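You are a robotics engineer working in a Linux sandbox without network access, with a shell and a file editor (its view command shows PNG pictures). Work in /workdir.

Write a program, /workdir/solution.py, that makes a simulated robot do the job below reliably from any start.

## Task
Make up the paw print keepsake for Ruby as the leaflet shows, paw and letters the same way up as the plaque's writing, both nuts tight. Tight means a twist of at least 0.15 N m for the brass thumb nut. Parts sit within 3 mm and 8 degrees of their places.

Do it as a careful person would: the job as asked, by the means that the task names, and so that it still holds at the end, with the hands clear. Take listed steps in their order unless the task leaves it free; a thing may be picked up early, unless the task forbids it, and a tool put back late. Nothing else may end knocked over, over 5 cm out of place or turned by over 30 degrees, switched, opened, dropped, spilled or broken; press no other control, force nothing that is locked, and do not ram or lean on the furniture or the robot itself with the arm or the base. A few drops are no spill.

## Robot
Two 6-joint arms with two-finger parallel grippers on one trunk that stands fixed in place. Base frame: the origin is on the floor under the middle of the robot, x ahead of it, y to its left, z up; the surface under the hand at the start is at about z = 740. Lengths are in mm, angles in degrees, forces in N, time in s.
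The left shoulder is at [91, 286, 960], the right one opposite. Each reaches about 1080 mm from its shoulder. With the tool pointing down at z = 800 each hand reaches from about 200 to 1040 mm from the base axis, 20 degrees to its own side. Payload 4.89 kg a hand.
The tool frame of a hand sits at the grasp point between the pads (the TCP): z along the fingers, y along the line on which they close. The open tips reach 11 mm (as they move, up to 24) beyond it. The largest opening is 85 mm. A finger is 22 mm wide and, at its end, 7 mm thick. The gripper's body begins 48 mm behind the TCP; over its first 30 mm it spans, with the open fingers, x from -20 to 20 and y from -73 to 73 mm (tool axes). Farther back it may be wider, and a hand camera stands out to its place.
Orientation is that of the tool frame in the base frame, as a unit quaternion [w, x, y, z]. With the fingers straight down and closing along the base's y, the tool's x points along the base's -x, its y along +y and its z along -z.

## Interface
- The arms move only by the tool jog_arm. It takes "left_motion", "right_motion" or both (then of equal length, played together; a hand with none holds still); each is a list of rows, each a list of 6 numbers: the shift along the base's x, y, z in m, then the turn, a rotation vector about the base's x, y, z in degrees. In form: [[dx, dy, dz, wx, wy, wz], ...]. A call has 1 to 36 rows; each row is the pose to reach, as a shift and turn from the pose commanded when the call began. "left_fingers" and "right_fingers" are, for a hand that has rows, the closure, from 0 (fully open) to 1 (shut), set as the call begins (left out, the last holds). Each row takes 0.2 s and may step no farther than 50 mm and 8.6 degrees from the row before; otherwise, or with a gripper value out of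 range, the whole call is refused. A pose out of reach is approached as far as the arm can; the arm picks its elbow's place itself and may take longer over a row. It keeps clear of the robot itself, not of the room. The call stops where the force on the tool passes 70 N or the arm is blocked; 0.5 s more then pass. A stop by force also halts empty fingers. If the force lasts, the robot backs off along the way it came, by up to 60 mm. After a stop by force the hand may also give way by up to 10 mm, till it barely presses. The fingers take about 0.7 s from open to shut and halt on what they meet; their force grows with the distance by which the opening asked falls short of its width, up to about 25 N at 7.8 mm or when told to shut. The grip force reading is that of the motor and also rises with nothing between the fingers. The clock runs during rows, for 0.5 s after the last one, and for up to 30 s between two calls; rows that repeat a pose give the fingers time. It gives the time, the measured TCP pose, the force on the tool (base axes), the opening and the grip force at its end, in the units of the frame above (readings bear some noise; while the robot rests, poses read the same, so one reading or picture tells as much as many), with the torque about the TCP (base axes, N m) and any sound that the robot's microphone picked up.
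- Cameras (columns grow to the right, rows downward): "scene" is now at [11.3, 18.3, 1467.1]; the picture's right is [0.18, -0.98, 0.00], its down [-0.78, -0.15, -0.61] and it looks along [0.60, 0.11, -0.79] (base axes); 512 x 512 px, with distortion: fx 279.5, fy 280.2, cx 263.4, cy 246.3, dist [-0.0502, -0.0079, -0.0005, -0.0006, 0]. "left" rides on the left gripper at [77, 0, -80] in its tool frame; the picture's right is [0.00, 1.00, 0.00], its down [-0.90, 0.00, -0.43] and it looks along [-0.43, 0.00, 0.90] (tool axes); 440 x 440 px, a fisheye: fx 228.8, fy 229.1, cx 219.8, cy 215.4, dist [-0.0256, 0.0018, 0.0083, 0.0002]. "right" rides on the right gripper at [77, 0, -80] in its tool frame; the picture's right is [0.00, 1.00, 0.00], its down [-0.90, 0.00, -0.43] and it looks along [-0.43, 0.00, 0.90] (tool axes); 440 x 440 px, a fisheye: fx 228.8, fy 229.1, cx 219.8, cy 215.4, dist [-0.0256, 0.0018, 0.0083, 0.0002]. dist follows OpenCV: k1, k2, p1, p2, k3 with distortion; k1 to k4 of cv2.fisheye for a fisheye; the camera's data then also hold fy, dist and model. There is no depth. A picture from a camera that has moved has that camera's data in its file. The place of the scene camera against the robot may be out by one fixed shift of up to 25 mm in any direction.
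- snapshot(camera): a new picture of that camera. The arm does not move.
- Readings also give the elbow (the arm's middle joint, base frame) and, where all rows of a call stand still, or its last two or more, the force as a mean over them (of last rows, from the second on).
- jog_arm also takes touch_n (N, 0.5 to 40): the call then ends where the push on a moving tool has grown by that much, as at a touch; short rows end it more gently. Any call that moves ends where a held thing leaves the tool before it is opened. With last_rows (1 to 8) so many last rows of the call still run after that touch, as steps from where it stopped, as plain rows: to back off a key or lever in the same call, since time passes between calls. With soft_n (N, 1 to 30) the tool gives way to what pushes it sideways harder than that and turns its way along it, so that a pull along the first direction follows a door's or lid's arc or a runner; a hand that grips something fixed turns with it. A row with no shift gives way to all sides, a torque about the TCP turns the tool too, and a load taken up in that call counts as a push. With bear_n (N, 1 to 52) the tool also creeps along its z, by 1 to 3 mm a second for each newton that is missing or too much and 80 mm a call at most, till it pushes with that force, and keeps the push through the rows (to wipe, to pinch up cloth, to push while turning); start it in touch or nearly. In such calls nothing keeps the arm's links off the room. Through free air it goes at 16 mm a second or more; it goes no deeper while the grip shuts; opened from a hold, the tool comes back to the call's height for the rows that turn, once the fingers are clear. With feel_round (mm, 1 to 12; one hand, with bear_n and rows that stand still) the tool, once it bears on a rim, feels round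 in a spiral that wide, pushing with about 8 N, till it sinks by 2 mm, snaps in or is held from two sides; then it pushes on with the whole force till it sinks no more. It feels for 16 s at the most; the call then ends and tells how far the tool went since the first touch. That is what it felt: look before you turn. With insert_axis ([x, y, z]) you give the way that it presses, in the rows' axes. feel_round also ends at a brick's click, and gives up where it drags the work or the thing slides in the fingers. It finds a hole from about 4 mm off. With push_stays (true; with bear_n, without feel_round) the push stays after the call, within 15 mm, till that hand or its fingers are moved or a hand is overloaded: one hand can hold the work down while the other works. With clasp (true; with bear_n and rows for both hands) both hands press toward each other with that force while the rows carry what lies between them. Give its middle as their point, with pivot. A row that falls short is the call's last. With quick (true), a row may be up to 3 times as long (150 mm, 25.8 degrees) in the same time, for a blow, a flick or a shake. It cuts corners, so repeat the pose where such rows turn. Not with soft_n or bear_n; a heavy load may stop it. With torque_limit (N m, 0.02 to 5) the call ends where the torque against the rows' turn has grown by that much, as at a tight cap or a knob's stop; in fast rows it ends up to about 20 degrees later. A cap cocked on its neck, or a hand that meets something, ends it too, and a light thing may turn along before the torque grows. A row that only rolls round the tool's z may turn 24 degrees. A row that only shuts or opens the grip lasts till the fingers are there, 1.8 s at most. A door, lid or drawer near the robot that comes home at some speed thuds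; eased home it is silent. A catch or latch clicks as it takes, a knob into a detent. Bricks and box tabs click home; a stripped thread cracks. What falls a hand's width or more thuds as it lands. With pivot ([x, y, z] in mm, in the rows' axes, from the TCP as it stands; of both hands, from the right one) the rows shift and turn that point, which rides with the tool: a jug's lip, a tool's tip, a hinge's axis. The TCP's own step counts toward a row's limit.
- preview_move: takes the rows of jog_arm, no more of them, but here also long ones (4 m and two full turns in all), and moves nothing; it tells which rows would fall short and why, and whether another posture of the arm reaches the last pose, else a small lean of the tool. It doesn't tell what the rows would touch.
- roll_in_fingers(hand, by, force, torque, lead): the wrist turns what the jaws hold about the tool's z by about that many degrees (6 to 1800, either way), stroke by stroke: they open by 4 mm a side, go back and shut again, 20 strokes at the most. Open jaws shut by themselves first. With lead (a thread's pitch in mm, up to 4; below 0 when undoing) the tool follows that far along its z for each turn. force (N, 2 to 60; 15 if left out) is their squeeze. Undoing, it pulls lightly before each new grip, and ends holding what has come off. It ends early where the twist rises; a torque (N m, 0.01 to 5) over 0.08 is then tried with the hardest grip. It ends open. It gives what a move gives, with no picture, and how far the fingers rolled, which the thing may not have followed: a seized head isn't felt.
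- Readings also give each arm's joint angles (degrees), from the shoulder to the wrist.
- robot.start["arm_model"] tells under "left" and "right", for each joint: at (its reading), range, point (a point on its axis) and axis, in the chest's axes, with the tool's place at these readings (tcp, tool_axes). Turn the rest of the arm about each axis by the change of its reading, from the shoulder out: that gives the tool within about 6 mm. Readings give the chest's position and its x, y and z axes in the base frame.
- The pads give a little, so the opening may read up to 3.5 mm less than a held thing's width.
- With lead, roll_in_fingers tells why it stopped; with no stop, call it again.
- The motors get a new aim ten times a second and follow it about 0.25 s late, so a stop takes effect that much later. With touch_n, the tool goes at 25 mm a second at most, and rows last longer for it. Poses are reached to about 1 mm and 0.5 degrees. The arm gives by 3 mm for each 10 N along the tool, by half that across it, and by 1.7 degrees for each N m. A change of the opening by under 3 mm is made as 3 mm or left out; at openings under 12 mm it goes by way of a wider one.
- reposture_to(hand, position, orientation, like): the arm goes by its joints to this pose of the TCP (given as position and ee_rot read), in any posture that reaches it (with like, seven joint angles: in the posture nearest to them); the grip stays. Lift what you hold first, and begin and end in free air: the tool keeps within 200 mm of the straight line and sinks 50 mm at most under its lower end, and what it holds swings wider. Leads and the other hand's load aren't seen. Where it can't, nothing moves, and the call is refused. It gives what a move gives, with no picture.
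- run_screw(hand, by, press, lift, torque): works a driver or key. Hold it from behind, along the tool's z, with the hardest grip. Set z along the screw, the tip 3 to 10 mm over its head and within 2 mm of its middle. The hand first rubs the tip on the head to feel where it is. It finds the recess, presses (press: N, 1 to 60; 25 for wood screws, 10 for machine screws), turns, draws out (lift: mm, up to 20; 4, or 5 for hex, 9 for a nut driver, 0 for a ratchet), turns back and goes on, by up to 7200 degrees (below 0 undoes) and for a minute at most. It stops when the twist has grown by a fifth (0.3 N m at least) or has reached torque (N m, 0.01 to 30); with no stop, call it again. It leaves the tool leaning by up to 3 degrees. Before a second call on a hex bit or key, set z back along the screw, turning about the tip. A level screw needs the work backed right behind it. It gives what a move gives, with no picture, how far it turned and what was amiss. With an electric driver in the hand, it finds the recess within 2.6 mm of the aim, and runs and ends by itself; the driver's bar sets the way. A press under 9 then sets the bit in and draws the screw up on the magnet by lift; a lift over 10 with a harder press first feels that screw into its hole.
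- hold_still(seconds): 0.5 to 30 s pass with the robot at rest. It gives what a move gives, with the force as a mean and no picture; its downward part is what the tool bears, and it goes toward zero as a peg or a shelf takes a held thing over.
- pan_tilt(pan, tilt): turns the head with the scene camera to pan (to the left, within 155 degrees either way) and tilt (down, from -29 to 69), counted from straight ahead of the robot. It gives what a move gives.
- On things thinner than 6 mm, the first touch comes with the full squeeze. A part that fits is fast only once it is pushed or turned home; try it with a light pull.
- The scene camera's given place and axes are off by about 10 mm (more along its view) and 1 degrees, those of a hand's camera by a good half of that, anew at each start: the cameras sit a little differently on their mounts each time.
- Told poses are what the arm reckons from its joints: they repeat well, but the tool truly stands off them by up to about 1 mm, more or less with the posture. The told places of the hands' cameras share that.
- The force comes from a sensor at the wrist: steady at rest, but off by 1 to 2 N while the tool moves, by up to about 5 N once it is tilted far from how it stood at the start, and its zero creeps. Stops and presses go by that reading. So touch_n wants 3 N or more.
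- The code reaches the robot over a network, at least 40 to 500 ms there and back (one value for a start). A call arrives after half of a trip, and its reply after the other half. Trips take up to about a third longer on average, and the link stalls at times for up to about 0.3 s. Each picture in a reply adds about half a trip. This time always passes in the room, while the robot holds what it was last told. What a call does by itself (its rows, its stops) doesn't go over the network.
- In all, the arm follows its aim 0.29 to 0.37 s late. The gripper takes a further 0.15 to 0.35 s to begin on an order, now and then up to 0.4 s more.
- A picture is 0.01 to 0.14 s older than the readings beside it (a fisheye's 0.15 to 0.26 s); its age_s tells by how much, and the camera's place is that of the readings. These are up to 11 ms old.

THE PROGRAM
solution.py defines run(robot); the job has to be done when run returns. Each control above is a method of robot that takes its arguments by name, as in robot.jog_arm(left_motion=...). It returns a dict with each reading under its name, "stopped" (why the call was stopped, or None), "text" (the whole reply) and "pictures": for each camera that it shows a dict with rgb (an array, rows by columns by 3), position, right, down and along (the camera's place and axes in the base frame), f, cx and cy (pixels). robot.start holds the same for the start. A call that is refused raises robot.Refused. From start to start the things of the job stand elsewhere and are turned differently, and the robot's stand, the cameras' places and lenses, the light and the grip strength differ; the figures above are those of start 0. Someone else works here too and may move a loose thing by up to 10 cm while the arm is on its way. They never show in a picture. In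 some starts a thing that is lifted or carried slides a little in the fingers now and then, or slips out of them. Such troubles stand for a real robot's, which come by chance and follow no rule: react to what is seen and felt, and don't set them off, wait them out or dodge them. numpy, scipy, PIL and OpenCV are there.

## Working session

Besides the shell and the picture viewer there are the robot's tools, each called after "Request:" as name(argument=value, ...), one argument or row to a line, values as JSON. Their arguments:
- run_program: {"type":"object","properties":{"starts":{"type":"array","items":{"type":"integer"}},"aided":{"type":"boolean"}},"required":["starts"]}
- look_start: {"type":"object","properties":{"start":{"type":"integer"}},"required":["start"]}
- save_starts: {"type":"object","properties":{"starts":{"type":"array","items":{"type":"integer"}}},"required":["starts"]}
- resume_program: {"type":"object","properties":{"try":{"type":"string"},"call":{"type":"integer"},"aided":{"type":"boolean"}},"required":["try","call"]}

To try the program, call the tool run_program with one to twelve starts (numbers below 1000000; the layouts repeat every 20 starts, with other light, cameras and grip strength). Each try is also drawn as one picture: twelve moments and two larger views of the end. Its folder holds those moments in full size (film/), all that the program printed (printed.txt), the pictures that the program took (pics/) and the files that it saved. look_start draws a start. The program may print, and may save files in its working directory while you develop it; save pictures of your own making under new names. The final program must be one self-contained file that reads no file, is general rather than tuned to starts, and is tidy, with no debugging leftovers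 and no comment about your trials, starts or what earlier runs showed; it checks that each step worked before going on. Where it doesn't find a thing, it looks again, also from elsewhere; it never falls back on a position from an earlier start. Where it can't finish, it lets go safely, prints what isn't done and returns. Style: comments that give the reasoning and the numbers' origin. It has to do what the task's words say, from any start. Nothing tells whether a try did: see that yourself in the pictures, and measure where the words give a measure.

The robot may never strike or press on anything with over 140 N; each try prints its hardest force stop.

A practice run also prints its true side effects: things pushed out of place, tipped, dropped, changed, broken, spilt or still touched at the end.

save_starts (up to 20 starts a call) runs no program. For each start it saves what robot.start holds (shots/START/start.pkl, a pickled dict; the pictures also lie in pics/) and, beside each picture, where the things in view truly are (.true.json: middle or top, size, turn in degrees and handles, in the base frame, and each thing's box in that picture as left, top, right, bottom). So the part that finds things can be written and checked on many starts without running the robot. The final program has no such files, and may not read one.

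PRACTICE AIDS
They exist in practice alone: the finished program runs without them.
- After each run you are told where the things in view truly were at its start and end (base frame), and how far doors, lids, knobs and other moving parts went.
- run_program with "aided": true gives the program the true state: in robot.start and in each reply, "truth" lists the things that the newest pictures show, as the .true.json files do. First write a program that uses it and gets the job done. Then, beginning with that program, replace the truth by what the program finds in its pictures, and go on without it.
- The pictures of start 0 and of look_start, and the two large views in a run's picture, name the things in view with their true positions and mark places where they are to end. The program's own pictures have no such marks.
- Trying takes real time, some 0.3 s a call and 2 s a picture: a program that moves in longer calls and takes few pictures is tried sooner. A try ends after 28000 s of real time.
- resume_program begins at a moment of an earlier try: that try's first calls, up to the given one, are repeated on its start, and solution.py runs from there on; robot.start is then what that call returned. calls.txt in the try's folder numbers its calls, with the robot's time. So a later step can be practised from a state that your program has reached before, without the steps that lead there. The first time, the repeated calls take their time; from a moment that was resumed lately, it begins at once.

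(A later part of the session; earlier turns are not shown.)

Request:
run_program(
  starts=[345,353,349,348,401,402,407,411],
  aided=true,
)

```text
start 345: the program ran to its end; ended at 3803 s after 2438 calls; force stops 0; side effects: none; picture: runs/049_start345/film.png
truly, at the start (base frame, mm): oak plaque middle [905.0, 58.0, 767.0], turned 97.0 degrees; paw cast middle [956.0, 372.0, 752.0], turned -89.0 degrees; red letter block middle [842.0, 270.0, 753.0], turned -81.0 degrees; yellow letter block middle [846.0, 392.0, 753.0], turned -95.0 degrees; green letter block middle [952.0, 274.0, 753.0], turned -99.0 degrees; blue letter block middle [872.0, 331.0, 753.0], turned -84.0 degrees; acrylic pane middle [955.0, -290.0, 758.0], turned -98.0 degrees; spacer sleeve middle [862.0, -181.0, 752.0], turned -98.0 degrees; spacer sleeve middle [854.0, -241.0, 752.0], turned -98.0 degrees; brass thumb nut middle [845.0, -305.0, 751.0], turned -98.0 degrees; brass thumb nut middle [836.0, -366.0, 751.0], turned -98.0 degrees; keepsake parts tray middle [893.0, -281.0, 747.0], turned -98.0 degrees; teal t-shirt middle [734.0, 646.0, 786.0], its own corners (two of the hem, then the upper outer ends) [[691.0, 547.0, 742.0], [710.0, 580.0, 741.0], [774.0, 549.0, 770.0], [760.0, 550.0, 744.0]], the middle of its top edge [756.0, 705.0, 819.0], 13% lying open
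truly, at the end (base frame, mm): oak plaque middle [598.0, 20.0, 767.0], turned -99.0 degrees; paw cast middle [608.0, 85.0, 761.0], turned -99.0 degrees; red letter block middle [601.0, 32.0, 762.0], turned -99.0 degrees; yellow letter block middle [596.0, 1.0, 762.0], turned -99.0 degrees; green letter block middle [590.0, -30.0, 762.0], turned -99.0 degrees; blue letter block middle [585.0, -60.0, 762.0], turned -99.0 degrees; acrylic pane middle [598.0, 19.0, 780.0], turned -99.0 degrees; spacer sleeve middle [581.0, -93.0, 768.0], turned 59.0 degrees; spacer sleeve middle [616.0, 133.0, 768.0], turned -121.0 degrees; brass thumb nut middle [581.0, -93.0, 791.0], turned 31.0 degrees; brass thumb nut middle [616.0, 133.0, 791.0], turned -148.0 degrees; teal t-shirt middle [734.0, 646.0, 786.0], its own corners (two of the hem, then the upper outer ends) [[691.0, 547.0, 742.0], [710.0, 580.0, 741.0], [774.0, 549.0, 770.0], [760.0, 550.0, 744.0]], the middle of its top edge [756.0, 705.0, 819.0], 13% lying open
Try 1 of 16: the thumb nuts do not hold their twist.
Try 2 of 16: the thumb nuts do not hold their twist.
The left nut holds 0.19 N m and the right one 0.20 N m.
The keepsake is made up and both nuts are tight.

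start 353: the program ran to its end; ended at 5036 s after 2930 calls; force stops 0; side effects: none; picture: runs/049_start353/film.png
truly, at the start (base frame, mm): oak plaque middle [884.0, 10.0, 767.0], turned 119.0 degrees; paw cast middle [905.0, 320.0, 752.0], turned -90.0 degrees; red letter block middle [790.0, 220.0, 753.0], turned -82.0 degrees; yellow letter block middle [795.0, 342.0, 753.0], turned -96.0 degrees; green letter block middle [900.0, 222.0, 753.0], turned -100.0 degrees; blue letter block middle [820.0, 280.0, 753.0], turned -85.0 degrees; acrylic pane middle [907.0, -330.0, 758.0], turned -99.0 degrees; spacer sleeve middle [816.0, -220.0, 752.0], turned -99.0 degrees; spacer sleeve middle [807.0, -279.0, 752.0], turned -99.0 degrees; brass thumb nut middle [797.0, -344.0, 751.0], turned -99.0 degrees; brass thumb nut middle [788.0, -405.0, 751.0], turned -99.0 degrees; keepsake parts tray middle [846.0, -321.0, 747.0], turned -99.0 degrees
truly, at the end (base frame, mm): oak plaque middle [544.0, -20.0, 767.0], turned -98.0 degrees; paw cast middle [553.0, 46.0, 761.0], turned -97.0 degrees; red letter block middle [546.0, -8.0, 762.0], turned -98.0 degrees; yellow letter block middle [542.0, -38.0, 762.0], turned -98.0 degrees; green letter block middle [537.0, -69.0, 762.0], turned -98.0 degrees; blue letter block middle [532.0, -100.0, 762.0], turned -98.0 degrees; acrylic pane middle [544.0, -20.0, 780.0], turned -98.0 degrees; spacer sleeve middle [527.0, -133.0, 768.0], turned 59.0 degrees; spacer sleeve middle [561.0, 94.0, 768.0], turned -109.0 degrees; brass thumb nut middle [527.0, -132.0, 791.0], turned 26.0 degrees; brass thumb nut middle [560.0, 93.0, 791.0], turned -138.0 degrees; teal t-shirt middle [684.0, 596.0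, 786.0], its own corners (two of the hem, then the upper outer ends) [[641.0, 497.0, 742.0], [660.0, 530.0, 741.0], [724.0, 499.0, 770.0], [710.0, 500.0, 744.0]], the middle of its top edge [706.0, 655.0, 819.0], 13% lying open
Try 1 of 16: the thumb nuts do not hold their twist.
Try 2 of 16: the thumb nuts do not hold their twist.
Try 3 of 16: the thumb nuts do not hold their twist.
The right nut holds 0.17 N m and the left one 0.18 N m.
The keepsake is made up and both nuts are tight.

start 349: the program ran to its end; ended at 1319 s after 635 calls; force stops 0; side effects: none; picture: runs/049_start349/film.png
truly, at the start (base frame, mm): oak plaque middle [826.0, 123.0, 767.0], turned 37.0 degrees; paw cast middle [903.0, 423.0, 752.0], turned -88.0 degrees; red letter block middle [792.0, 319.0, 753.0], turned -80.0 degrees; yellow letter block middle [792.0, 441.0, 753.0], turned -94.0 degrees; green letter block middle [901.0, 325.0, 753.0], turned -98.0 degrees; blue letter block middle [819.0, 380.0, 753.0], turned -83.0 degrees; acrylic pane middle [919.0, -198.0, 758.0], turned -89.0 degrees; spacer sleeve middle [810.0, -105.0, 752.0], turned -89.0 degrees; spacer sleeve middle [812.0, -165.0, 752.0], turned -89.0 degrees; brass thumb nut middle [813.0, -230.0, 751.0], turned -89.0 degrees; brass thumb nut middle [815.0, -292.0, 751.0], turned -89.0 degrees; keepsake parts tray middle [857.0, -199.0, 747.0], turned -89.0 degrees; keepsake parts tray middle [849.0, 381.0, 746.0], turned -88.0 degrees
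truly, at the end (base frame, mm): oak plaque middle [583.0, 69.0, 767.0], turned -92.0 degrees; paw cast middle [584.0, 135.0, 761.0], turned -91.0 degrees; red letter block middle [583.0, 81.0, 762.0], turned -93.0 degrees; yellow letter block middle [582.0, 50.0, 762.0], turned -92.0 degrees; green letter block middle [581.0, 20.0, 762.0], turned -92.0 degrees; blue letter block middle [580.0, -11.0, 762.0], turned -92.0 degrees; acrylic pane middle [583.0, 68.0, 780.0], turned -92.0 degrees; spacer sleeve middle [579.0, -45.0, 768.0], turned 90.0 degrees; spacer sleeve middle [587.0, 184.0, 768.0], turned -91.0 degrees; brass thumb nut middle [579.0, -45.0, 791.0], turned 67.0 degrees; brass thumb nut middle [587.0, 183.0, 791.0], turned -112.0 degrees; teal t-shirt middle [684.0, 696.0, 786.0], its own corners (two of the hem, then the upper outer ends) [[641.0, 597.0, 742.0], [660.0, 630.0, 741.0], [724.0, 599.0, 770.0], [710.0, 600.0, 744.0]], the middle of its top edge [706.0, 755.0, 819.0], 13% lying open
Try 1 of 16: the letter U is not where it was seen.
The right nut holds 0.19 N m and the left one 0.19 N m.
The keepsake is made up and both nuts are tight.

start 348: the program ran to its end; ended at 1428 s after 656 calls; force stops 0; side effects: none; picture: runs/049_start348/film.png
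truly, at the start (base frame, mm): oak plaque middle [890.0, 58.0, 767.0], turned -9.0 degrees; paw cast middle [960.0, 484.0, 752.0], turned -92.0 degrees; red letter block middle [842.0, 388.0, 753.0], turned -84.0 degrees; yellow letter block middle [851.0, 510.0, 753.0], turned -98.0 degrees; green letter block middle [952.0, 386.0, 753.0], turned -102.0 degrees; blue letter block middle [874.0, 447.0, 753.0], turned -87.0 degrees; acrylic pane middle [951.0, -194.0, 758.0], turned -97.0 degrees; spacer sleeve middle [856.0, -87.0, 752.0], turned -97.0 degrees; spacer sleeve middle [849.0, -147.0, 752.0], turned -97.0 degrees; brass thumb nut middle [841.0, -211.0, 751.0], turned -97.0 degrees; brass thumb nut middle [834.0, -273.0, 751.0], turned -97.0 degrees; keepsake parts tray middle [904.0, 446.0, 746.0], turned -92.0 degrees
truly, at the end (base frame, mm): oak plaque middle [598.0, 67.0, 767.0], turned -89.0 degrees; paw cast middle [596.0, 133.0, 761.0], turned -89.0 degrees; red letter block middle [598.0, 78.0, 762.0], turned -89.0 degrees; yellow letter block middle [599.0, 47.0, 762.0], turned -88.0 degrees; green letter block middle [599.0, 16.0, 762.0], turned -88.0 degrees; blue letter block middle [600.0, -15.0, 762.0], turned -88.0 degrees; acrylic pane middle [598.0, 67.0, 780.0], turned -89.0 degrees; spacer sleeve middle [602.0, -48.0, 768.0], turned 80.0 degrees; spacer sleeve middle [595.0, 180.0, 768.0], turned -95.0 degrees; brass thumb nut middle [601.0, -47.0, 791.0], turned 61.0 degrees; brass thumb nut middle [595.0, 181.0, 791.0], turned -120.0 degrees; teal t-shirt middle [734.0, 746.0, 786.0], its own corners (two of the hem, then the upper outer ends) [[691.0, 647.0, 742.0], [710.0, 680.0, 741.0], [774.0, 649.0, 770.0], [760.0,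 650.0, 744.0]], the middle of its top edge [756.0, 805.0, 819.0], 13% lying open
Try 1 of 16: the pane does not show in the fingers.
The right nut holds 0.20 N m and the left one 0.20 N m.
The keepsake is made up and both nuts are tight.

start 401: the program ran to its end; ended at 2552 s after 1276 calls; force stops 0; side effects: none; picture: runs/049_start401/film.png
truly, at the start (base frame, mm): oak plaque middle [826.0, 103.0, 767.0], turned -87.0 degrees; paw cast middle [905.0, 420.0, 752.0], turned -90.0 degrees; red letter block middle [790.0, 320.0, 753.0], turned -82.0 degrees; yellow letter block middle [795.0, 442.0, 753.0], turned -96.0 degrees; green letter block middle [900.0, 322.0, 753.0], turned -100.0 degrees; blue letter block middle [820.0, 380.0, 753.0], turned -85.0 degrees; acrylic pane middle [909.0, -241.0, 758.0], turned -88.0 degrees; spacer sleeve middle [799.0, -150.0, 752.0], turned -88.0 degrees; spacer sleeve middle [801.0, -210.0, 752.0], turned -88.0 degrees; brass thumb nut middle [804.0, -275.0, 751.0], turned -88.0 degrees; brass thumb nut middle [806.0, -337.0, 751.0], turned -88.0 degrees; keepsake parts tray middle [847.0, -243.0, 747.0], turned -88.0 degrees; keepsake parts tray middle [850.0, 380.0, 746.0], turned -90.0 degrees
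truly, at the end (base frame, mm): oak plaque middle [574.0, 66.0, 767.0], turned -89.0 degrees; paw cast middle [573.0, 132.0, 761.0], turned -88.0 degrees; red letter block middle [574.0, 78.0, 762.0], turned -89.0 degrees; yellow letter block middle [575.0, 46.0, 762.0], turned -89.0 degrees; green letter block middle [575.0, 16.0, 762.0], turned -89.0 degrees; blue letter block middle [576.0, -15.0, 762.0], turned -88.0 degrees; acrylic pane middle [574.0, 65.0, 780.0], turned -89.0 degrees; spacer sleeve middle [577.0, -49.0, 768.0], turned 94.0 degrees; spacer sleeve middle [572.0, 180.0, 768.0], turned -85.0 degrees; brass thumb nut middle [577.0, -48.0, 791.0], turned 50.0 degrees; brass thumb nut middle [572.0, 180.0, 791.0], turned -121.0 degrees; teal t-shirt middle [684.0, 696.0, 786.0], its own corners (two of the hem, then the upper outer ends) [[641.0, 598.0, 742.0], [660.0, 630.0, 741.0], [724.0, 600.0, 770.0], [709.0, 600.0, 744.0]], the middle of its top edge [705.0, 755.0, 819.0], 13% lying open
Try 1 of 16: the paw cast is not where it was seen.
The right nut holds 0.20 N m and the left one 0.20 N m.
The keepsake is made up and both nuts are tight.

start 402: the program ran to its end; ended at 1413 s after 663 calls; force stops 0; side effects: none; picture: runs/049_start402/film.png
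truly, at the start (base frame, mm): oak plaque middle [779.0, 113.0, 767.0], turned -165.0 degrees; paw cast middle [905.0, 420.0, 752.0], turned -90.0 degrees; red letter block middle [790.0, 320.0, 753.0], turned -82.0 degrees; yellow letter block middle [795.0, 442.0, 753.0], turned -96.0 degrees; green letter block middle [900.0, 322.0, 753.0], turned -100.0 degrees; blue letter block middle [820.0, 380.0, 753.0], turned -85.0 degrees; acrylic pane middle [911.0, -217.0, 758.0], turned -85.0 degrees; spacer sleeve middle [795.0, -132.0, 752.0], turned -85.0 degrees; spacer sleeve middle [801.0, -192.0, 752.0], turned -85.0 degrees; brass thumb nut middle [807.0, -257.0, 751.0], turned -85.0 degrees; brass thumb nut middle [813.0, -319.0, 751.0], turned -85.0 degrees; keepsake parts tray middle [850.0, 380.0, 746.0], turned -90.0 degrees; keepsake parts tray middle [849.0, -223.0, 747.0], turned -85.0 degrees
truly, at the end (base frame, mm): oak plaque middle [557.0, 71.0, 767.0], turned -86.0 degrees; paw cast middle [553.0, 137.0, 761.0], turned -86.0 degrees; red letter block middle [556.0, 84.0, 762.0], turned -86.0 degrees; yellow letter block middle [559.0, 52.0, 762.0], turned -87.0 degrees; green letter block middle [561.0, 21.0, 762.0], turned -86.0 degrees; blue letter block middle [562.0, -9.0, 762.0], turned -87.0 degrees; acrylic pane middle [558.0, 71.0, 780.0], turned -86.0 degrees; spacer sleeve middle [564.0, -43.0, 768.0], turned 100.0 degrees; spacer sleeve middle [550.0, 186.0, 768.0], turned -81.0 degrees; brass thumb nut middle [564.0, -42.0, 791.0], turned 71.0 degrees; brass thumb nut middle [551.0, 185.0, 791.0], turned -104.0 degrees; teal t-shirt middle [684.0, 696.0, 786.0], its own corners (two of the hem, then the upper outer ends) [[641.0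, 597.0, 742.0], [660.0, 630.0, 741.0], [724.0, 599.0, 770.0], [710.0, 600.0, 744.0]], the middle of its top edge [706.0, 755.0, 819.0], 13% lying open
The right nut holds 0.22 N m and the left one 0.24 N m.
The keepsake is made up and both nuts are tight.

start 407: the program ran to its end; ended at 2827 s after 1747 calls; force stops 0; side effects: none; picture: runs/049_start407/film.png
truly, at the start (base frame, mm): oak plaque middle [866.0, 172.0, 767.0], turned 83.0 degrees; paw cast middle [959.0, 484.0, 752.0], turned -90.0 degrees; red letter block middle [845.0, 383.0, 753.0], turned -82.0 degrees; yellow letter block middle [849.0, 505.0, 753.0], turned -96.0 degrees; green letter block middle [955.0, 386.0, 753.0], turned -100.0 degrees; blue letter block middle [874.0, 443.0, 753.0], turned -85.0 degrees; acrylic pane middle [962.0, -167.0, 758.0], turned -89.0 degrees; spacer sleeve middle [854.0, -73.0, 752.0], turned -89.0 degrees; spacer sleeve middle [854.0, -133.0, 752.0], turned -89.0 degrees; brass thumb nut middle [855.0, -198.0, 751.0], turned -89.0 degrees; brass thumb nut middle [856.0, -260.0, 751.0], turned -89.0 degrees
truly, at the end (base frame, mm): oak plaque middle [631.0, 61.0, 767.0], turned -94.0 degrees; paw cast middle [635.0, 127.0, 761.0], turned -93.0 degrees; red letter block middle [632.0, 73.0, 762.0], turned -94.0 degrees; yellow letter block middle [630.0, 42.0, 762.0], turned -94.0 degrees; green letter block middle [627.0, 11.0, 762.0], turned -94.0 degrees; blue letter block middle [625.0, -20.0, 762.0], turned -94.0 degrees; acrylic pane middle [631.0, 61.0, 780.0], turned -95.0 degrees; spacer sleeve middle [622.0, -52.0, 768.0], turned 87.0 degrees; spacer sleeve middle [639.0, 175.0, 768.0], turned -94.0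 degrees; brass thumb nut middle [622.0, -52.0, 791.0], turned 150.0 degrees; brass thumb nut middle [640.0, 175.0, 791.0], turned -117.0 degrees; teal t-shirt middle [734.0, 746.0, 786.0], its own corners (two of the hem, then the upper outer ends) [[691.0, 647.0, 742.0], [710.0, 680.0, 741.0], [774.0, 649.0, 770.0], [760.0, 650.0, 744.0]], the middle of its top edge [756.0, 805.0, 819.0], 13% lying open
Try 1 of 16: the right hand was stopped in row 6 (right hand): the held thing left the tool; the commanded pose is now the measured one.
Try 2 of 16: the right hand was stopped in row 6 (right hand): the held thing left the tool; the commanded pose is now the measured one.
Try 1 of 16: the right hand was stopped in row 18 (right hand): the held thing left the tool; the commanded pose is now the measured one.
Try 2 of 16: the thumb nut has to be set down for a better grip.
Try 3 of 16: the thumb nut did not meet the pane as it should.
Try 4 of 16: the right hand was stopped in row 16 (right hand): the held thing left the tool; the commanded pose is now the measured one.
Try 5 of 16: the thumb nut did not meet the pane as it should.
Try 6 of 16: the right hand was stopped in row 18 (right hand): the held thing left the tool; the commanded pose is now the measured one.
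Try 7 of 16: the thumb nut has to be set down for a better grip.
Try 1 of 16: the thumb nuts do not hold their twist.
The right nut holds 0.18 N m and the left one 0.18 N m.
The keepsake is made up and both nuts are tight.

start 411: the program ran to its end; ended at 1324 s after 633 calls; force stops 0; side effects: none; picture: runs/049_start411/film.png
truly, at the start (base frame, mm): oak plaque middle [827.0, 243.0, 767.0], turned -27.0 degrees; paw cast middle [959.0, 516.0, 752.0], turned -92.0 degrees; red letter block middle [841.0, 419.0, 753.0], turned -84.0 degrees; yellow letter block middle [850.0, 541.0, 753.0], turned -98.0 degrees; green letter block middle [951.0, 418.0, 753.0], turned -102.0 degrees; blue letter block middle [873.0, 478.0, 753.0], turned -87.0 degrees; acrylic pane middle [949.0, -86.0, 758.0], turned -89.0 degrees; spacer sleeve middle [840.0, 8.0, 752.0], turned -89.0 degrees; spacer sleeve middle [841.0, -52.0, 752.0], turned -89.0 degrees; brass thumb nut middle [842.0, -117.0, 751.0], turned -89.0 degrees; brass thumb nut middle [843.0, -179.0, 751.0], turned -89.0 degrees; keepsake parts tray middle [887.0, -86.0, 747.0], turned -89.0 degrees
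truly, at the end (base frame, mm): oak plaque middle [594.0, 72.0, 767.0], turned -89.0 degrees; paw cast middle [593.0, 138.0, 761.0], turned -89.0 degrees; red letter block middle [593.0, 84.0, 762.0], turned -89.0 degrees; yellow letter block middle [595.0, 53.0, 762.0], turned -89.0 degrees; green letter block middle [595.0, 22.0, 762.0], turned -89.0 degrees; blue letter block middle [595.0, -9.0, 762.0], turned -89.0 degrees; acrylic pane middle [594.0, 71.0, 780.0], turned -89.0 degrees; spacer sleeve middle [596.0, -42.0, 768.0], turned 92.0 degrees; spacer sleeve middle [592.0, 186.0, 768.0], turned -87.0 degrees; brass thumb nut middle [596.0, -42.0, 791.0], turned 82.0 degrees; brass thumb nut middle [591.0, 186.0, 791.0], turned -109.0 degrees; teal t-shirt middle [734.0, 796.0, 786.0], its own corners (two of the hem, then the upper outer ends) [[691.0, 697.0, 742.0], [710.0, 730.0, 741.0], [774.0, 699.0, 770.0], [760.0, 700.0, 744.0]], the middle of its top edge [756.0, 855.0, 819.0], 13% lying open
The right nut holds 0.19 N m and the left one 0.20 N m.
The keepsake is made up and both nuts are tight.
```

```bash
cd /workdir; for s in 349 348 402 411 401; do echo == $s; grep -E "twist|STATE|PRINT" runs/049_start$s/dbg.txt | cut -c1-260 | head -34; done
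```

```text
== 349
[189 #28 c108] PRINT Try 1 of 16: the letter U is not where it was seen.
[744 #80 c344] screw 720 0.1 [  -1.02   -0.09   -1.45 -129.79    0.64   -0.74] 503.0 40.5 the twist at the wrist rose to the torque asked for
[981 #88 c387] screw 720 0.1 [ 0.51 -0.58 -0.63 46.55 -0.42 -0.17] 528.0 40.5 the twist at the wrist rose to the torque asked for
[1037 #93 c417] STATE [('left', -2, 784.0), ('right', 1, 784.0)] [776.0, 784.0] -91.0 paw [1.0] [[760.0, 776.0], [760.0, 776.0]]
[1135 #93 c501] twist right -0.01 2:10 3:8 5:16 6:11 7:15 8:16 9:16 10:18 11:16 12:22 (7.8) 14:22 (10.5) 15:20 (12.5) 16:26 (9.8) 17:28 (9.5) 18:32 (12.5) 19:24 (14.2) 20:26 (9.2) 22:34 (12.8) 23:36 (14.8) 24:36 (14.8) 25:32 (14.5) 26:34 (16.5) 27:38 (18.5) 28
[1135 #93 c503] STATE [('left', -3, 784.0), ('right', 20, 784.0)] [776.0, 784.0] -92.0 paw [1.0] [[760.0, 776.0], [760.0, 776.0]]
[1203 #93 c560] twist left 0.02 2:10 3:10 4:13 5:18 6:10 7:18 8:18 9:13 10:18 11:16 12:18 13:18 14:20 (8.8) 16:26 (10.2) 17:24 (11.8) 18:26 (11.2) 19:30 (13.8) 20:24 (13.5) 21:30 (16.2) 22:32 (14.8) 23:36 (20.5)
[1203 #93 c562] STATE [('left', 14, 784.0), ('right', 20, 784.0)] [776.0, 784.0] -92.0 paw [1.0] [[760.0, 776.0], [760.0, 776.0]]
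[1222 #93 c575] twist right -0.0 2:43 (19.3)
[1222 #93 c577] STATE [('left', 15, 784.0), ('right', 21, 784.0)] [776.0, 784.0] -92.0 paw [1.0] [[760.0, 776.0], [760.0, 776.0]]
[1278 #93 c622] twist left 0.05 2:32 (15.3) 3:32 (12.0) 4:34 (16.3) 5:33 (14.3) 6:30 (16.3) 7:30 (14.3) 8:25 (15.3) 9:30 (13.3) 10:30 (19.0)
[1278 #93 c624] STATE [('left', 20, 784.0), ('right', 21, 784.0)] [776.0, 784.0] -92.0 paw [0.0] [[760.0, 776.0], [760.0, 776.0]]
[1278 #93 c624] PRINT The right nut holds 0.19 N m and the left one 0.19 N m.
[1298 #93 c627] STATE [('left', 20, 784.0), ('right', 21, 784.0)] [776.0, 784.0] -92.0 paw [1.0] [[760.0, 776.0], [760.0, 776.0]]
[1298 #93 c627] PRINT The keepsake is made up and both nuts are tight.
== 348
[514 #71 c280] PRINT Try 1 of 16: the pane does not show in the fingers.
[821 #85 c360] screw 720 0.1 [  -0.24   -0.77   -0.79 -122.68   -0.41   -0.24] 502.0 39.1 the twist at the wrist rose to the torque asked for
[1064 #93 c403] screw 720 0.1 [ 0.17 -0.51 -1.46 55.28 -0.41 -0.61] 522.0 40.5 the twist at the wrist rose to the torque asked for
[1122 #98 c433] STATE [('left', 16, 784.0), ('right', 23, 784.0)] [776.0, 784.0] -88.0 paw [0.0] [[760.0, 776.0], [760.0, 776.0]]
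[1167 #98 c468] twist right -0.01 2:34 (17.0) 3:32 (13.7) 4:39 (17.7) 5:37 (15.0) 6:39 (18.7) 7:40 (17.0) 8:42 (21.0)
[1167 #98 c470] STATE [('left', 16, 784.0), ('right', 29, 784.0)] [776.0, 784.0] -89.0 paw [0.0] [[760.0, 776.0], [760.0, 776.0]]
[1314 #98 c587] twist left -0.01 2:20 (10.8) 3:22 (9.2) 5:26 (11.5) 6:32 (12.5) 7:26 (17.5) 8:26 (10.8) 9:26 (11.5) 10:28 (13.5) 11:26 (13.5) 12:22 (9.5) 13:24 (11.2) 14:22 (9.8) 15:24 (10.8) 16:20 (9.2) 18:18 19:15 20:14 21:12 22:14 23:8 25:-0 27:8 29:20 (10.
[1314 #98 c589] STATE [('left', 31, 784.0), ('right', 29, 784.0)] [776.0, 784.0] -89.0 paw [0.0] [[760.0, 776.0], [760.0, 776.0]]
[1354 #98 c619] twist right -0.01 2:16 3:21 (11.4) 4:21 (16.1) 5:28 (16.1) 6:30 (16.1) 7:33 (20.4)
[1354 #98 c621] STATE [('left', 31, 784.0), ('right', 31, 784.0)] [776.0, 784.0] -89.0 paw [0.0] [[760.0, 776.0], [760.0, 776.0]]
[1386 #98 c643] twist left -0.02 2:7 4:20 (12.0) 5:21 (13.0) 6:31 (20.3)
[1386 #98 c645] STATE [('left', 31, 784.0), ('right', 30, 784.0)] [776.0, 784.0] -89.0 paw [0.0] [[760.0, 776.0], [760.0, 776.0]]
[1386 #98 c645] PRINT The right nut holds 0.20 N m and the left one 0.20 N m.
[1407 #98 c648] STATE [('left', 31, 784.0), ('right', 30, 784.0)] [776.0, 784.0] -89.0 paw [0.0] [[760.0, 776.0], [760.0, 776.0]]
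[1407 #98 c648] PRINT The keepsake is made up and both nuts are tight.
== 402
[730 #77 c310] screw 720 0.1 [   0.49    0.38   -1.53 -133.11   -0.34    0.24] 503.0 40.0 the twist at the wrist rose to the torque asked for
[976 #85 c355] screw 720 0.1 [-0.18  0.35 -0.98 45.04  0.2  -0.79] 523.0 39.3 the twist at the wrist rose to the torque asked for
[1034 #90 c385] STATE [('left', -2, 784.0), ('right', 4, 784.0)] [776.0, 784.0] -86.0 paw [1.0] [[760.0, 776.0], [760.0, 776.0]]
[1137 #90 c466] twist right 0.03 2:9 4:17 5:20 (9.3) 7:23 (8.0) 9:26 (9.7) 10:27 (9.3) 12:31 (12.3) 13:26 (15.3) 14:35 (14.3) 15:35 (10.0) 16:29 (13.7) 17:39 (13.0) 18:39 (15.7) 19:36 (18.3) 20:40 (16.3) 21:39 (13.7) 22:40 (18.3) 23:39 (16.7) 24:40 (17.0) 25:4
[1137 #90 c468] STATE [('left', -2, 784.0), ('right', 19, 784.0)] [776.0, 784.0] -87.0 paw [1.0] [[760.0, 776.0], [760.0, 776.0]]
[1224 #90 c535] twist left -0.01 2:16 3:20 (5.2) 5:18 6:22 (14.2) 7:20 (13.5) 8:24 (11.8) 9:32 (12.5) 10:28 (12.5) 11:32 (13.5) 12:36 (14.8) 13:34 (11.8) 14:32 (13.8) 15:36 (11.8) 16:38 (18.2) 17:42 (14.8) 18:42 (19.8)
[1224 #90 c537] STATE [('left', 14, 784.0), ('right', 19, 784.0)] [776.0, 784.0] -87.0 paw [1.0] [[760.0, 776.0], [760.0, 776.0]]
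[1290 #90 c587] twist right 0.03 2:36 (13.8) 3:32 (17.8) 4:34 (15.5) 5:30 (17.5) 6:30 (18.5) 7:30 (15.2) 8:28 (13.5) 9:27 (14.8) 10:27 (13.5) 11:18 12:26 (22.2)
[1290 #90 c589] STATE [('left', 14, 784.0), ('right', 23, 784.0)] [776.0, 784.0] -87.0 paw [1.0] [[760.0, 776.0], [760.0, 776.0]]
[1370 #90 c650] twist left -0.03 2:27 (15.2) 3:26 (11.2) 4:20 (13.9) 5:23 (15.2) 6:21 (13.2) 7:18 8:16 9:14 10:14 11:11 12:1 14:13 15:16 16:22 (14.3) 17:26 (17.2) 18:32 (18.6) 19:33 (17.9) 20:35 (18.2) 21:33 (23.6)
[1370 #90 c652] STATE [('left', 17, 784.0), ('right', 23, 784.0)] [776.0, 784.0] -87.0 paw [1.0] [[760.0, 776.0], [760.0, 776.0]]
[1370 #90 c652] PRINT The right nut holds 0.22 N m and the left one 0.24 N m.
[1391 #90 c655] STATE [('left', 18, 784.0), ('right', 24, 784.0)] [776.0, 784.0] -86.0 paw [0.0] [[760.0, 776.0], [760.0, 776.0]]
[1391 #90 c655] PRINT The keepsake is made up and both nuts are tight.
== 411
[748 #77 c349] screw 720 0.1 [   0.67    0.78   -1.09 -128.29   -0.07    0.22] 504.0 40.9 the twist at the wrist rose to the torque asked for
[995 #85 c398] screw 720 0.1 [-0.58  1.38 -1.71 52.48 -0.19  0.54] 524.0 39.1 the twist at the wrist rose to the torque asked for
[1052 #90 c428] STATE [('left', 5, 784.0), ('right', -5, 784.0)] [776.0, 784.0] -88.0 paw [-1.0] [[760.0, 776.0], [760.0, 776.0]]
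[1128 #90 c491] twist right 0.01 2:24 (11.5) 3:28 (12.5) 4:22 (12.8) 5:22 (13.2) 6:26 (12.5) 7:26 (13.2) 8:34 (18.5) 9:30 (16.8) 10:34 (13.5) 11:28 (16.5) 12:32 (13.2) 13:42 (16.5) 14:40 (16.8) 15:42 (20.2)
[1128 #90 c493] STATE [('left', 5, 784.0), ('right', 8, 784.0)] [776.0, 784.0] -89.0 paw [0.0] [[760.0, 776.0], [760.0, 776.0]]
[1219 #90 c568] twist left -0.04 2:14 3:12 4:2 6:12 7:20 (2.8) 9:22 (10.2) 10:18 11:18 12:22 (11.5) 13:22 (11.5) 14:24 (10.5) 15:29 (10.5) 16:29 (11.2) 17:24 (13.8) 18:31 (13.2) 19:34 (13.5) 20:29 (15.2) 21:40 (18.2) 22:32 (15.5) 23:38 (18.5) 24:43 (19.5)
[1219 #90 c570] STATE [('left', 18, 784.0), ('right', 8, 784.0)] [776.0, 784.0] -89.0 paw [0.0] [[760.0, 776.0], [760.0, 776.0]]
[1259 #90 c601] twist right -0.0 2:19 (3.6) 4:13 5:14 6:11 7:5 9:12 10:17 11:24 (6.9) 13:28 (13.2) 14:28 (19.3)
[1259 #90 c603] STATE [('left', 18, 784.0), ('right', 9, 784.0)] [776.0, 784.0] -89.0 paw [0.0] [[760.0, 776.0], [760.0, 776.0]]
[1283 #90 c620] twist left -0.04 2:43 (18.5) 3:44 (20.2)
[1283 #90 c622] STATE [('left', 20, 784.0), ('right', 9, 784.0)] [776.0, 784.0] -89.0 paw [0.0] [[760.0, 776.0], [760.0, 776.0]]
[1283 #90 c622] PRINT The right nut holds 0.19 N m and the left one 0.20 N m.
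[1304 #90 c625] STATE [('left', 20, 784.0), ('right', 9, 784.0)] [776.0, 784.0] -89.0 paw [0.0] [[760.0, 776.0], [760.0, 776.0]]
[1304 #90 c625] PRINT The keepsake is made up and both nuts are tight.
== 401
[107 #14 c47] PRINT Try 1 of 16: the paw cast is not where it was seen.
[864 #80 c336] screw 720 0.1 [  -0.05    0.82   -0.74 -135.89   -0.18    0.42] 503.0 40.2 the twist at the wrist rose to the torque asked for
[1132 #88 c387] screw 720 0.1 [ 0.71 -0.18 -0.6  43.04  0.31  0.14] 523.0 40.2 the twist at the wrist rose to the torque asked for
[1199 #93 c417] STATE [('left', 1, 784.0), ('right', 6, 784.0)] [776.0, 784.0] -88.0 paw [0.0] [[760.0, 776.0], [760.0, 776.0]]
[1388 #93 c539] twist right 0.0 2:9 4:4 6:4 8:12 9:16 10:20 (9.0) 12:27 (10.0) 13:24 (8.7) 15:25 (11.0) 16:27 (9.7) 17:29 (12.0) 18:31 (11.0) 19:32 (13.0) 20:31 (14.0) 21:35 (11.7) 22:32 (12.0) 23:33 (13.3) 24:32 (14.0) 25:33 (18.0) 26:26 (12.7) 27:29 (12.7) 2
[1388 #93 c541] STATE [('left', 0, 784.0), ('right', 20, 784.0)] [776.0, 784.0] -89.0 paw [1.0] [[760.0, 776.0], [760.0, 776.0]]
[1527 #93 c630] twist right -0.01 2:29 (13.2) 3:26 (14.2) 4:26 (13.2) 5:26 (13.5) 6:20 (14.5) 7:24 (14.2) 8:24 (14.8) 9:22 (12.5) 10:20 (12.5) 11:20 (13.2) 12:18 13:16 14:16 15:16 16:14 17:12 18:11 19:10 20:8 22:2 24:6 26:15 27:22 (11.5) 28:24 (15.5) 29:24 (17
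[1527 #93 c632] STATE [('left', 0, 784.0), ('right', 25, 784.0)] [776.0, 784.0] -89.0 paw [1.0] [[760.0, 776.0], [760.0, 776.0]]
[1732 #93 c764] twist left 0.0 2:15 3:13 4:18 5:14 6:15 7:20 (9.4) 9:20 (9.1) 11:23 (10.4) 12:26 (11.8) 13:25 (11.8) 14:24 (9.4) 16:29 (14.1) 17:29 (13.7) 18:30 (10.8) 19:33 (14.8) 20:33 (15.1) 21:37 (14.1) 22:32 (13.7) 23:33 (10.1) 24:35 (14.1) 25:37 (16.1) 2
[1732 #93 c766] STATE [('left', 21, 784.0), ('right', 25, 784.0)] [776.0, 784.0] -89.0 paw [1.0] [[760.0, 776.0], [760.0, 776.0]]
[1912 #93 c882] twist left 0.02 2:28 (18.9) 3:30 (14.6) 4:29 (14.9) 5:26 (16.9) 6:27 (15.6) 7:26 (13.9) 8:24 (11.9) 9:23 (12.6) 10:22 (12.6) 11:21 (14.6) 12:20 (12.6) 13:19 (13.2) 14:16 15:19 (13.9) 16:17 17:15 18:13 19:13 20:10 21:9 23:6 25:0 27:8 29:15 30:20
[1912 #93 c884] STATE [('left', 29, 784.0), ('right', 24, 784.0)] [776.0, 784.0] -89.0 paw [1.0] [[760.0, 776.0], [760.0, 776.0]]
[1958 #93 c911] twist left 0.0 2:11 3:16 4:21 (13.1) 5:23 (15.8) 6:28 (17.4) 7:27 (20.1)
[1958 #93 c913] STATE [('left', 30, 784.0), ('right', 25, 784.0)] [776.0, 784.0] -89.0 paw [0.0] [[760.0, 776.0], [760.0, 776.0]]
[2056 #93 c974] twist right -0.01 2:30 (11.4) 3:26 (10.7) 4:27 (12.1) 5:28 (14.1) 6:29 (13.8) 7:33 (13.4) 8:29 (14.4) 9:37 (14.1) 10:29 (14.8) 11:27 (14.4) 12:27 (14.4) 13:29 (13.8) 14:26 (19.1)
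[2056 #93 c976] STATE [('left', 30, 784.0), ('right', 33, 784.0)] [776.0, 784.0] -89.0 paw [1.0] [[760.0, 776.0], [760.0, 776.0]]
[2114 #93 c1011] twist left -0.01 2:11 3:15 4:21 (14.3) 5:22 (15.7) 6:28 (17.0) 7:24 (17.7) 8:32 (17.0) 9:33 (19.0)
[2114 #93 c1013] STATE [('left', 31, 784.0), ('right', 32, 784.0)] [776.0, 784.0] -89.0 paw [1.0] [[760.0, 776.0], [760.0, 776.0]]
[2272 #93 c1114] twist right 0.01 2:-2 4:8 6:18 7:20 (8.3) 9:29 (12.0) 10:25 (14.3) 11:29 (14.3) 12:29 (15.3) 13:33 (15.3) 14:32 (16.0) 15:29 (15.3) 16:24 (13.7) 17:27 (15.7) 18:29 (15.0) 19:28 (16.3) 20:25 (14.3) 21:26 (16.3) 22:25 (13.7) 23:26 (13.7) 24:22 (
[2272 #93 c1116] STATE [('left', 31, 784.0), ('right', 39, 784.0)] [776.0, 784.0] -89.0 paw [1.0] [[760.0, 776.0], [760.0, 776.0]]
[2337 #93 c1156] twist right -0.01 2:13 3:12 4:8 6:8 8:1 10:9 12:16 13:20 (12.3) 14:20 (17.3) 15:28 (17.0) 16:34 (17.7) 17:33 (17.3) 18:31 (19.3)
[2337 #93 c1158] STATE [('left', 31, 784.0), ('right', 40, 784.0)] [776.0, 784.0] -89.0 paw [1.0] [[760.0, 776.0], [760.0, 776.0]]
[2389 #93 c1189] twist left 0.01 2:4 4:14 5:19 (11.7) 6:21 (14.3) 7:26 (17.3) 8:27 (18.0) 9:31 (21.0)
[2389 #93 c1191] STATE [('left', 32, 784.0), ('right', 40, 784.0)] [776.0, 784.0] -89.0 paw [1.0] [[760.0, 776.0], [760.0, 776.0]]
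[2458 #93 c1233] twist right -0.01 2:12 3:14 4:11 5:11 6:8 8:6 10:1 12:12 13:14 14:19 (12.0) 15:21 (15.7) 16:22 (11.7) 17:26 (15.0) 18:32 (18.3) 19:32 (19.7)
[2458 #93 c1235] STATE [('left', 32, 784.0), ('right', 41, 784.0)] [776.0, 784.0] -89.0 paw [1.0] [[760.0, 776.0], [760.0, 776.0]]
[2505 #93 c1263] twist left -0.01 2:4 4:13 5:14 6:22 (13.0) 7:21 (17.7) 8:30 (18.7) 9:30 (20.0)
[2505 #93 c1265] STATE [('left', 32, 784.0), ('right', 41, 784.0)] [776.0, 784.0] -89.0 paw [1.0] [[760.0, 776.0], [760.0, 776.0]]
[2505 #93 c1265] PRINT The right nut holds 0.20 N m and the left one 0.20 N m.
[2527 #93 c1268] STATE [('left', 32, 784.0), ('right', 41, 784.0)] [776.0, 784.0] -89.0 paw [1.0] [[760.0, 776.0], [760.0, 776.0]]
[2527 #93 c1268] PRINT The keepsake is made up and both nuts are tight.
```

```bash
cd /workdir; ls -la --time-style=full-iso runs/049_start*/film.png | cut -c30-; for s in 353 345; do echo == $s; grep -E "twist|STATE|PRINT" runs/049_start$s/dbg.txt | sed -E 's/\[776.0, 784.0\]//; s/\[\[760.*//' | cut -c1-420 | awk 'NR<=12 || /PRINT/'; done
```

```text
553 1970-01-01 00:00:00.000000000 +0000 runs/049_start345/film.png
265 1970-01-01 00:00:00.000000000 +0000 runs/049_start348/film.png
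402 1970-01-01 00:00:00.000000000 +0000 runs/049_start349/film.png
292 1970-01-01 00:00:00.000000000 +0000 runs/049_start353/film.png
206 1970-01-01 00:00:00.000000000 +0000 runs/049_start401/film.png
115 1970-01-01 00:00:00.000000000 +0000 runs/049_start402/film.png
448 1970-01-01 00:00:00.000000000 +0000 runs/049_start407/film.png
996 1970-01-01 00:00:00.000000000 +0000 runs/049_start411/film.png
== 353
[823 #77 c317] screw 720 0.1 [   0.01    0.98   -1.76 -122.2     0.19    0.17] 507.0 40.4 the twist at the wrist rose to the torque asked for
[1075 #85 c364] screw 720 0.1 [ 0.81  0.57 -0.68 57.17 -0.11  0.33] 527.0 39.6 the twist at the wrist rose to the torque asked for
[1142 #90 c394] STATE [('left', 13, 784.0), ('right', 18, 784.0)]  -95.0 paw [1.0] 
[1243 #90 c461] twist right 0.05 2:22 (10.2) 3:23 (10.9) 4:21 (10.2) 5:24 (9.6) 6:19 (8.9) 8:17 9:17 10:15 11:16 12:15 13:11 14:13 15:11 16:11 17:11 18:10 19:9 21:7 23:5 25:2 27:0 29:3 31:7 33:18 34:19 (10.2) 35:21 (9.9) 36:23 (10.2) 37:22 (8.2) 39:18 40:19 (8.2)
[1243 #90 c463] STATE [('left', 13, 784.0), ('right', 23, 784.0)]  -95.0 paw [1.0] 
[1340 #90 c526] twist right 0.04 2:7 4:14 5:14 6:17 7:18 8:22 (10.9) 9:20 (11.2) 10:21 (10.2) 11:19 (11.2) 12:21 (10.6) 13:17 14:18 15:16 16:16 17:14 18:15 19:13 20:14 21:11 22:10 23:11 24:10 25:10 26:9 28:6 30:5 32:-2 34:0 36:10 37:13 38:15 39:20 (10.9) 40:21 (9.9)
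[1340 #90 c528] STATE [('left', 13, 784.0), ('right', 26, 784.0)]  -96.0 paw [1.0] 
[1424 #90 c582] twist right 0.04 2:4 4:-3 6:6 8:15 9:15 10:18 11:23 (12.3) 12:24 (11.3) 13:24 (12.7) 14:23 (12.7) 15:20 (11.3) 16:18 17:16 18:18 19:17 20:16 21:14 22:15 23:15 24:12 25:12 26:11 27:11 28:8 30:7 32:5 34:4 36:0 38:6 40:13
[1424 #90 c584] STATE [('left', 13, 784.0), ('right', 29, 784.0)]  -96.0 paw [1.0] 
[1517 #90 c645] twist right 0.03 2:7 4:3 6:0 8:7 10:14 11:17 12:18 13:23 (13.9) 14:22 (14.9) 15:22 (12.6) 16:24 (12.9) 17:21 (12.6) 18:20 (12.6) 19:18 20:18 21:15 22:17 23:19 (10.6) 24:17 25:15 26:12 27:15 28:12 29:11 30:11 31:10 32:9 34:5 36:5 38:-1 40:4
[1517 #90 c647] STATE [('left', 12, 784.0), ('right', 31, 784.0)]  -96.0 paw [1.0] 
[1597 #90 c698] twist right 0.04 2:6 4:4 6:2 8:-2 10:4 12:12 13:16 14:20 (11.6) 15:20 (10.9) 16:23 (12.9) 17:18 18:22 (11.6) 19:18 20:17 21:16 22:17 23:17 24:14 25:14 26:11 27:12 28:12 29:12 30:11 31:10 32:9 34:6 36:4 38:-1 40:-2
[2262 #90 c1146] PRINT Try 1 of 16: the thumb nuts do not hold their twist.
[3513 #96 c1964] PRINT Try 2 of 16: the thumb nuts do not hold their twist.
[4611 #100 c2682] PRINT Try 3 of 16: the thumb nuts do not hold their twist.
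[4989 #104 c2919] PRINT The right nut holds 0.17 N m and the left one 0.18 N m.
[5012 #104 c2922] PRINT The keepsake is made up and both nuts are tight.
== 345
[790 #77 c332] screw 720 0.1 [   0.96   -0.9    -1.24 -123.25   -0.12   -0.4 ] 515.0 40.4 the twist at the wrist rose to the torque asked for
[1049 #88 c386] screw 720 0.1 [ 0.98 -0.03 -1.29 55.44 -0.24 -0.33] 525.0 39.6 the twist at the wrist rose to the torque asked for
[1109 #93 c416] STATE [('left', 12, 784.0), ('right', 19, 784.0)]  -97.0 paw [0.0] 
[1205 #93 c489] twist right 0.02 2:18 3:16 4:22 (11.8) 5:22 (13.5) 6:22 (11.5) 7:26 (12.5) 8:18 9:19 (9.2) 11:18 12:22 (11.5) 13:20 (10.5) 14:16 15:18 16:19 (10.5) 17:16 18:14 19:12 20:12 21:10 22:10 23:10 24:8 26:4 28:8 30:-1 32:1 34:12 35:12 36:16 37:18 38:24 (10.5) 39:24 (13.2) 40:24 (14.8)
[1205 #93 c491] STATE [('left', 13, 784.0), ('right', 24, 784.0)]  -97.0 paw [0.0] 
[1281 #93 c548] twist right 0.03 2:0 4:2 6:15 7:14 8:14 9:18 10:21 (10.7) 11:23 (11.3) 12:20 (10.3) 13:23 (9.0) 15:21 (10.0) 16:17 17:18 18:19 (11.0) 19:17 20:14 21:14 22:10 23:13 24:12 25:14 26:12 27:9 29:7 31:4 33:4 35:-3 37:1 39:12 40:14
[1281 #93 c550] STATE [('left', 12, 784.0), ('right', 27, 784.0)]  -98.0 paw [1.0] 
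[1372 #93 c618] twist right 0.01 2:8 4:1 6:3 8:9 10:16 11:19 12:23 (14.4) 13:21 (12.8) 14:28 (14.4) 15:25 (15.8) 16:25 (15.8) 17:22 (14.1) 18:19 19:22 (15.8) 20:20 (12.7) 21:21 (11.4) 22:17 23:18 24:14 25:17 26:18 27:15 28:12 29:11 30:12 31:11 32:10 33:11 34:8 36:4 38:-1 40:6
[1372 #93 c620] STATE [('left', 12, 784.0), ('right', 30, 784.0)]  -98.0 paw [0.0] 
[1428 #93 c661] twist right 0.0 2:11 3:10 4:8 6:7 8:3 10:5 12:16 13:17 14:21 (13.8) 15:20 (14.4) 16:24 (14.8) 17:24 (15.8) 18:26 (14.8) 19:26 (19.1)
[1428 #93 c663] STATE [('left', 12, 784.0), ('right', 31, 784.0)]  -98.0 paw [0.0] 
[1508 #93 c723] twist left 0.07 2:21 (8.7) 4:21 (9.7) 5:16 6:18 7:19 (9.3) 9:16 10:14 11:16 12:13 13:12 14:12 15:12 16:12 17:11 18:11 19:10 20:8 22:5 24:4 26:1 28:3 30:10 31:13 32:18 33:17 34:20 (9.3) 36:22 (10.7) 37:21 (9.3) 39:17 40:20 (9.7)
[2130 #93 c1206] PRINT Try 1 of 16: the thumb nuts do not hold their twist.
[3169 #97 c1989] PRINT Try 2 of 16: the thumb nuts do not hold their twist.
[3759 #101 c2427] PRINT The left nut holds 0.19 N m and the right one 0.20 N m.
[3780 #101 c2430] PRINT The keepsake is made up and both nuts are tight.
```

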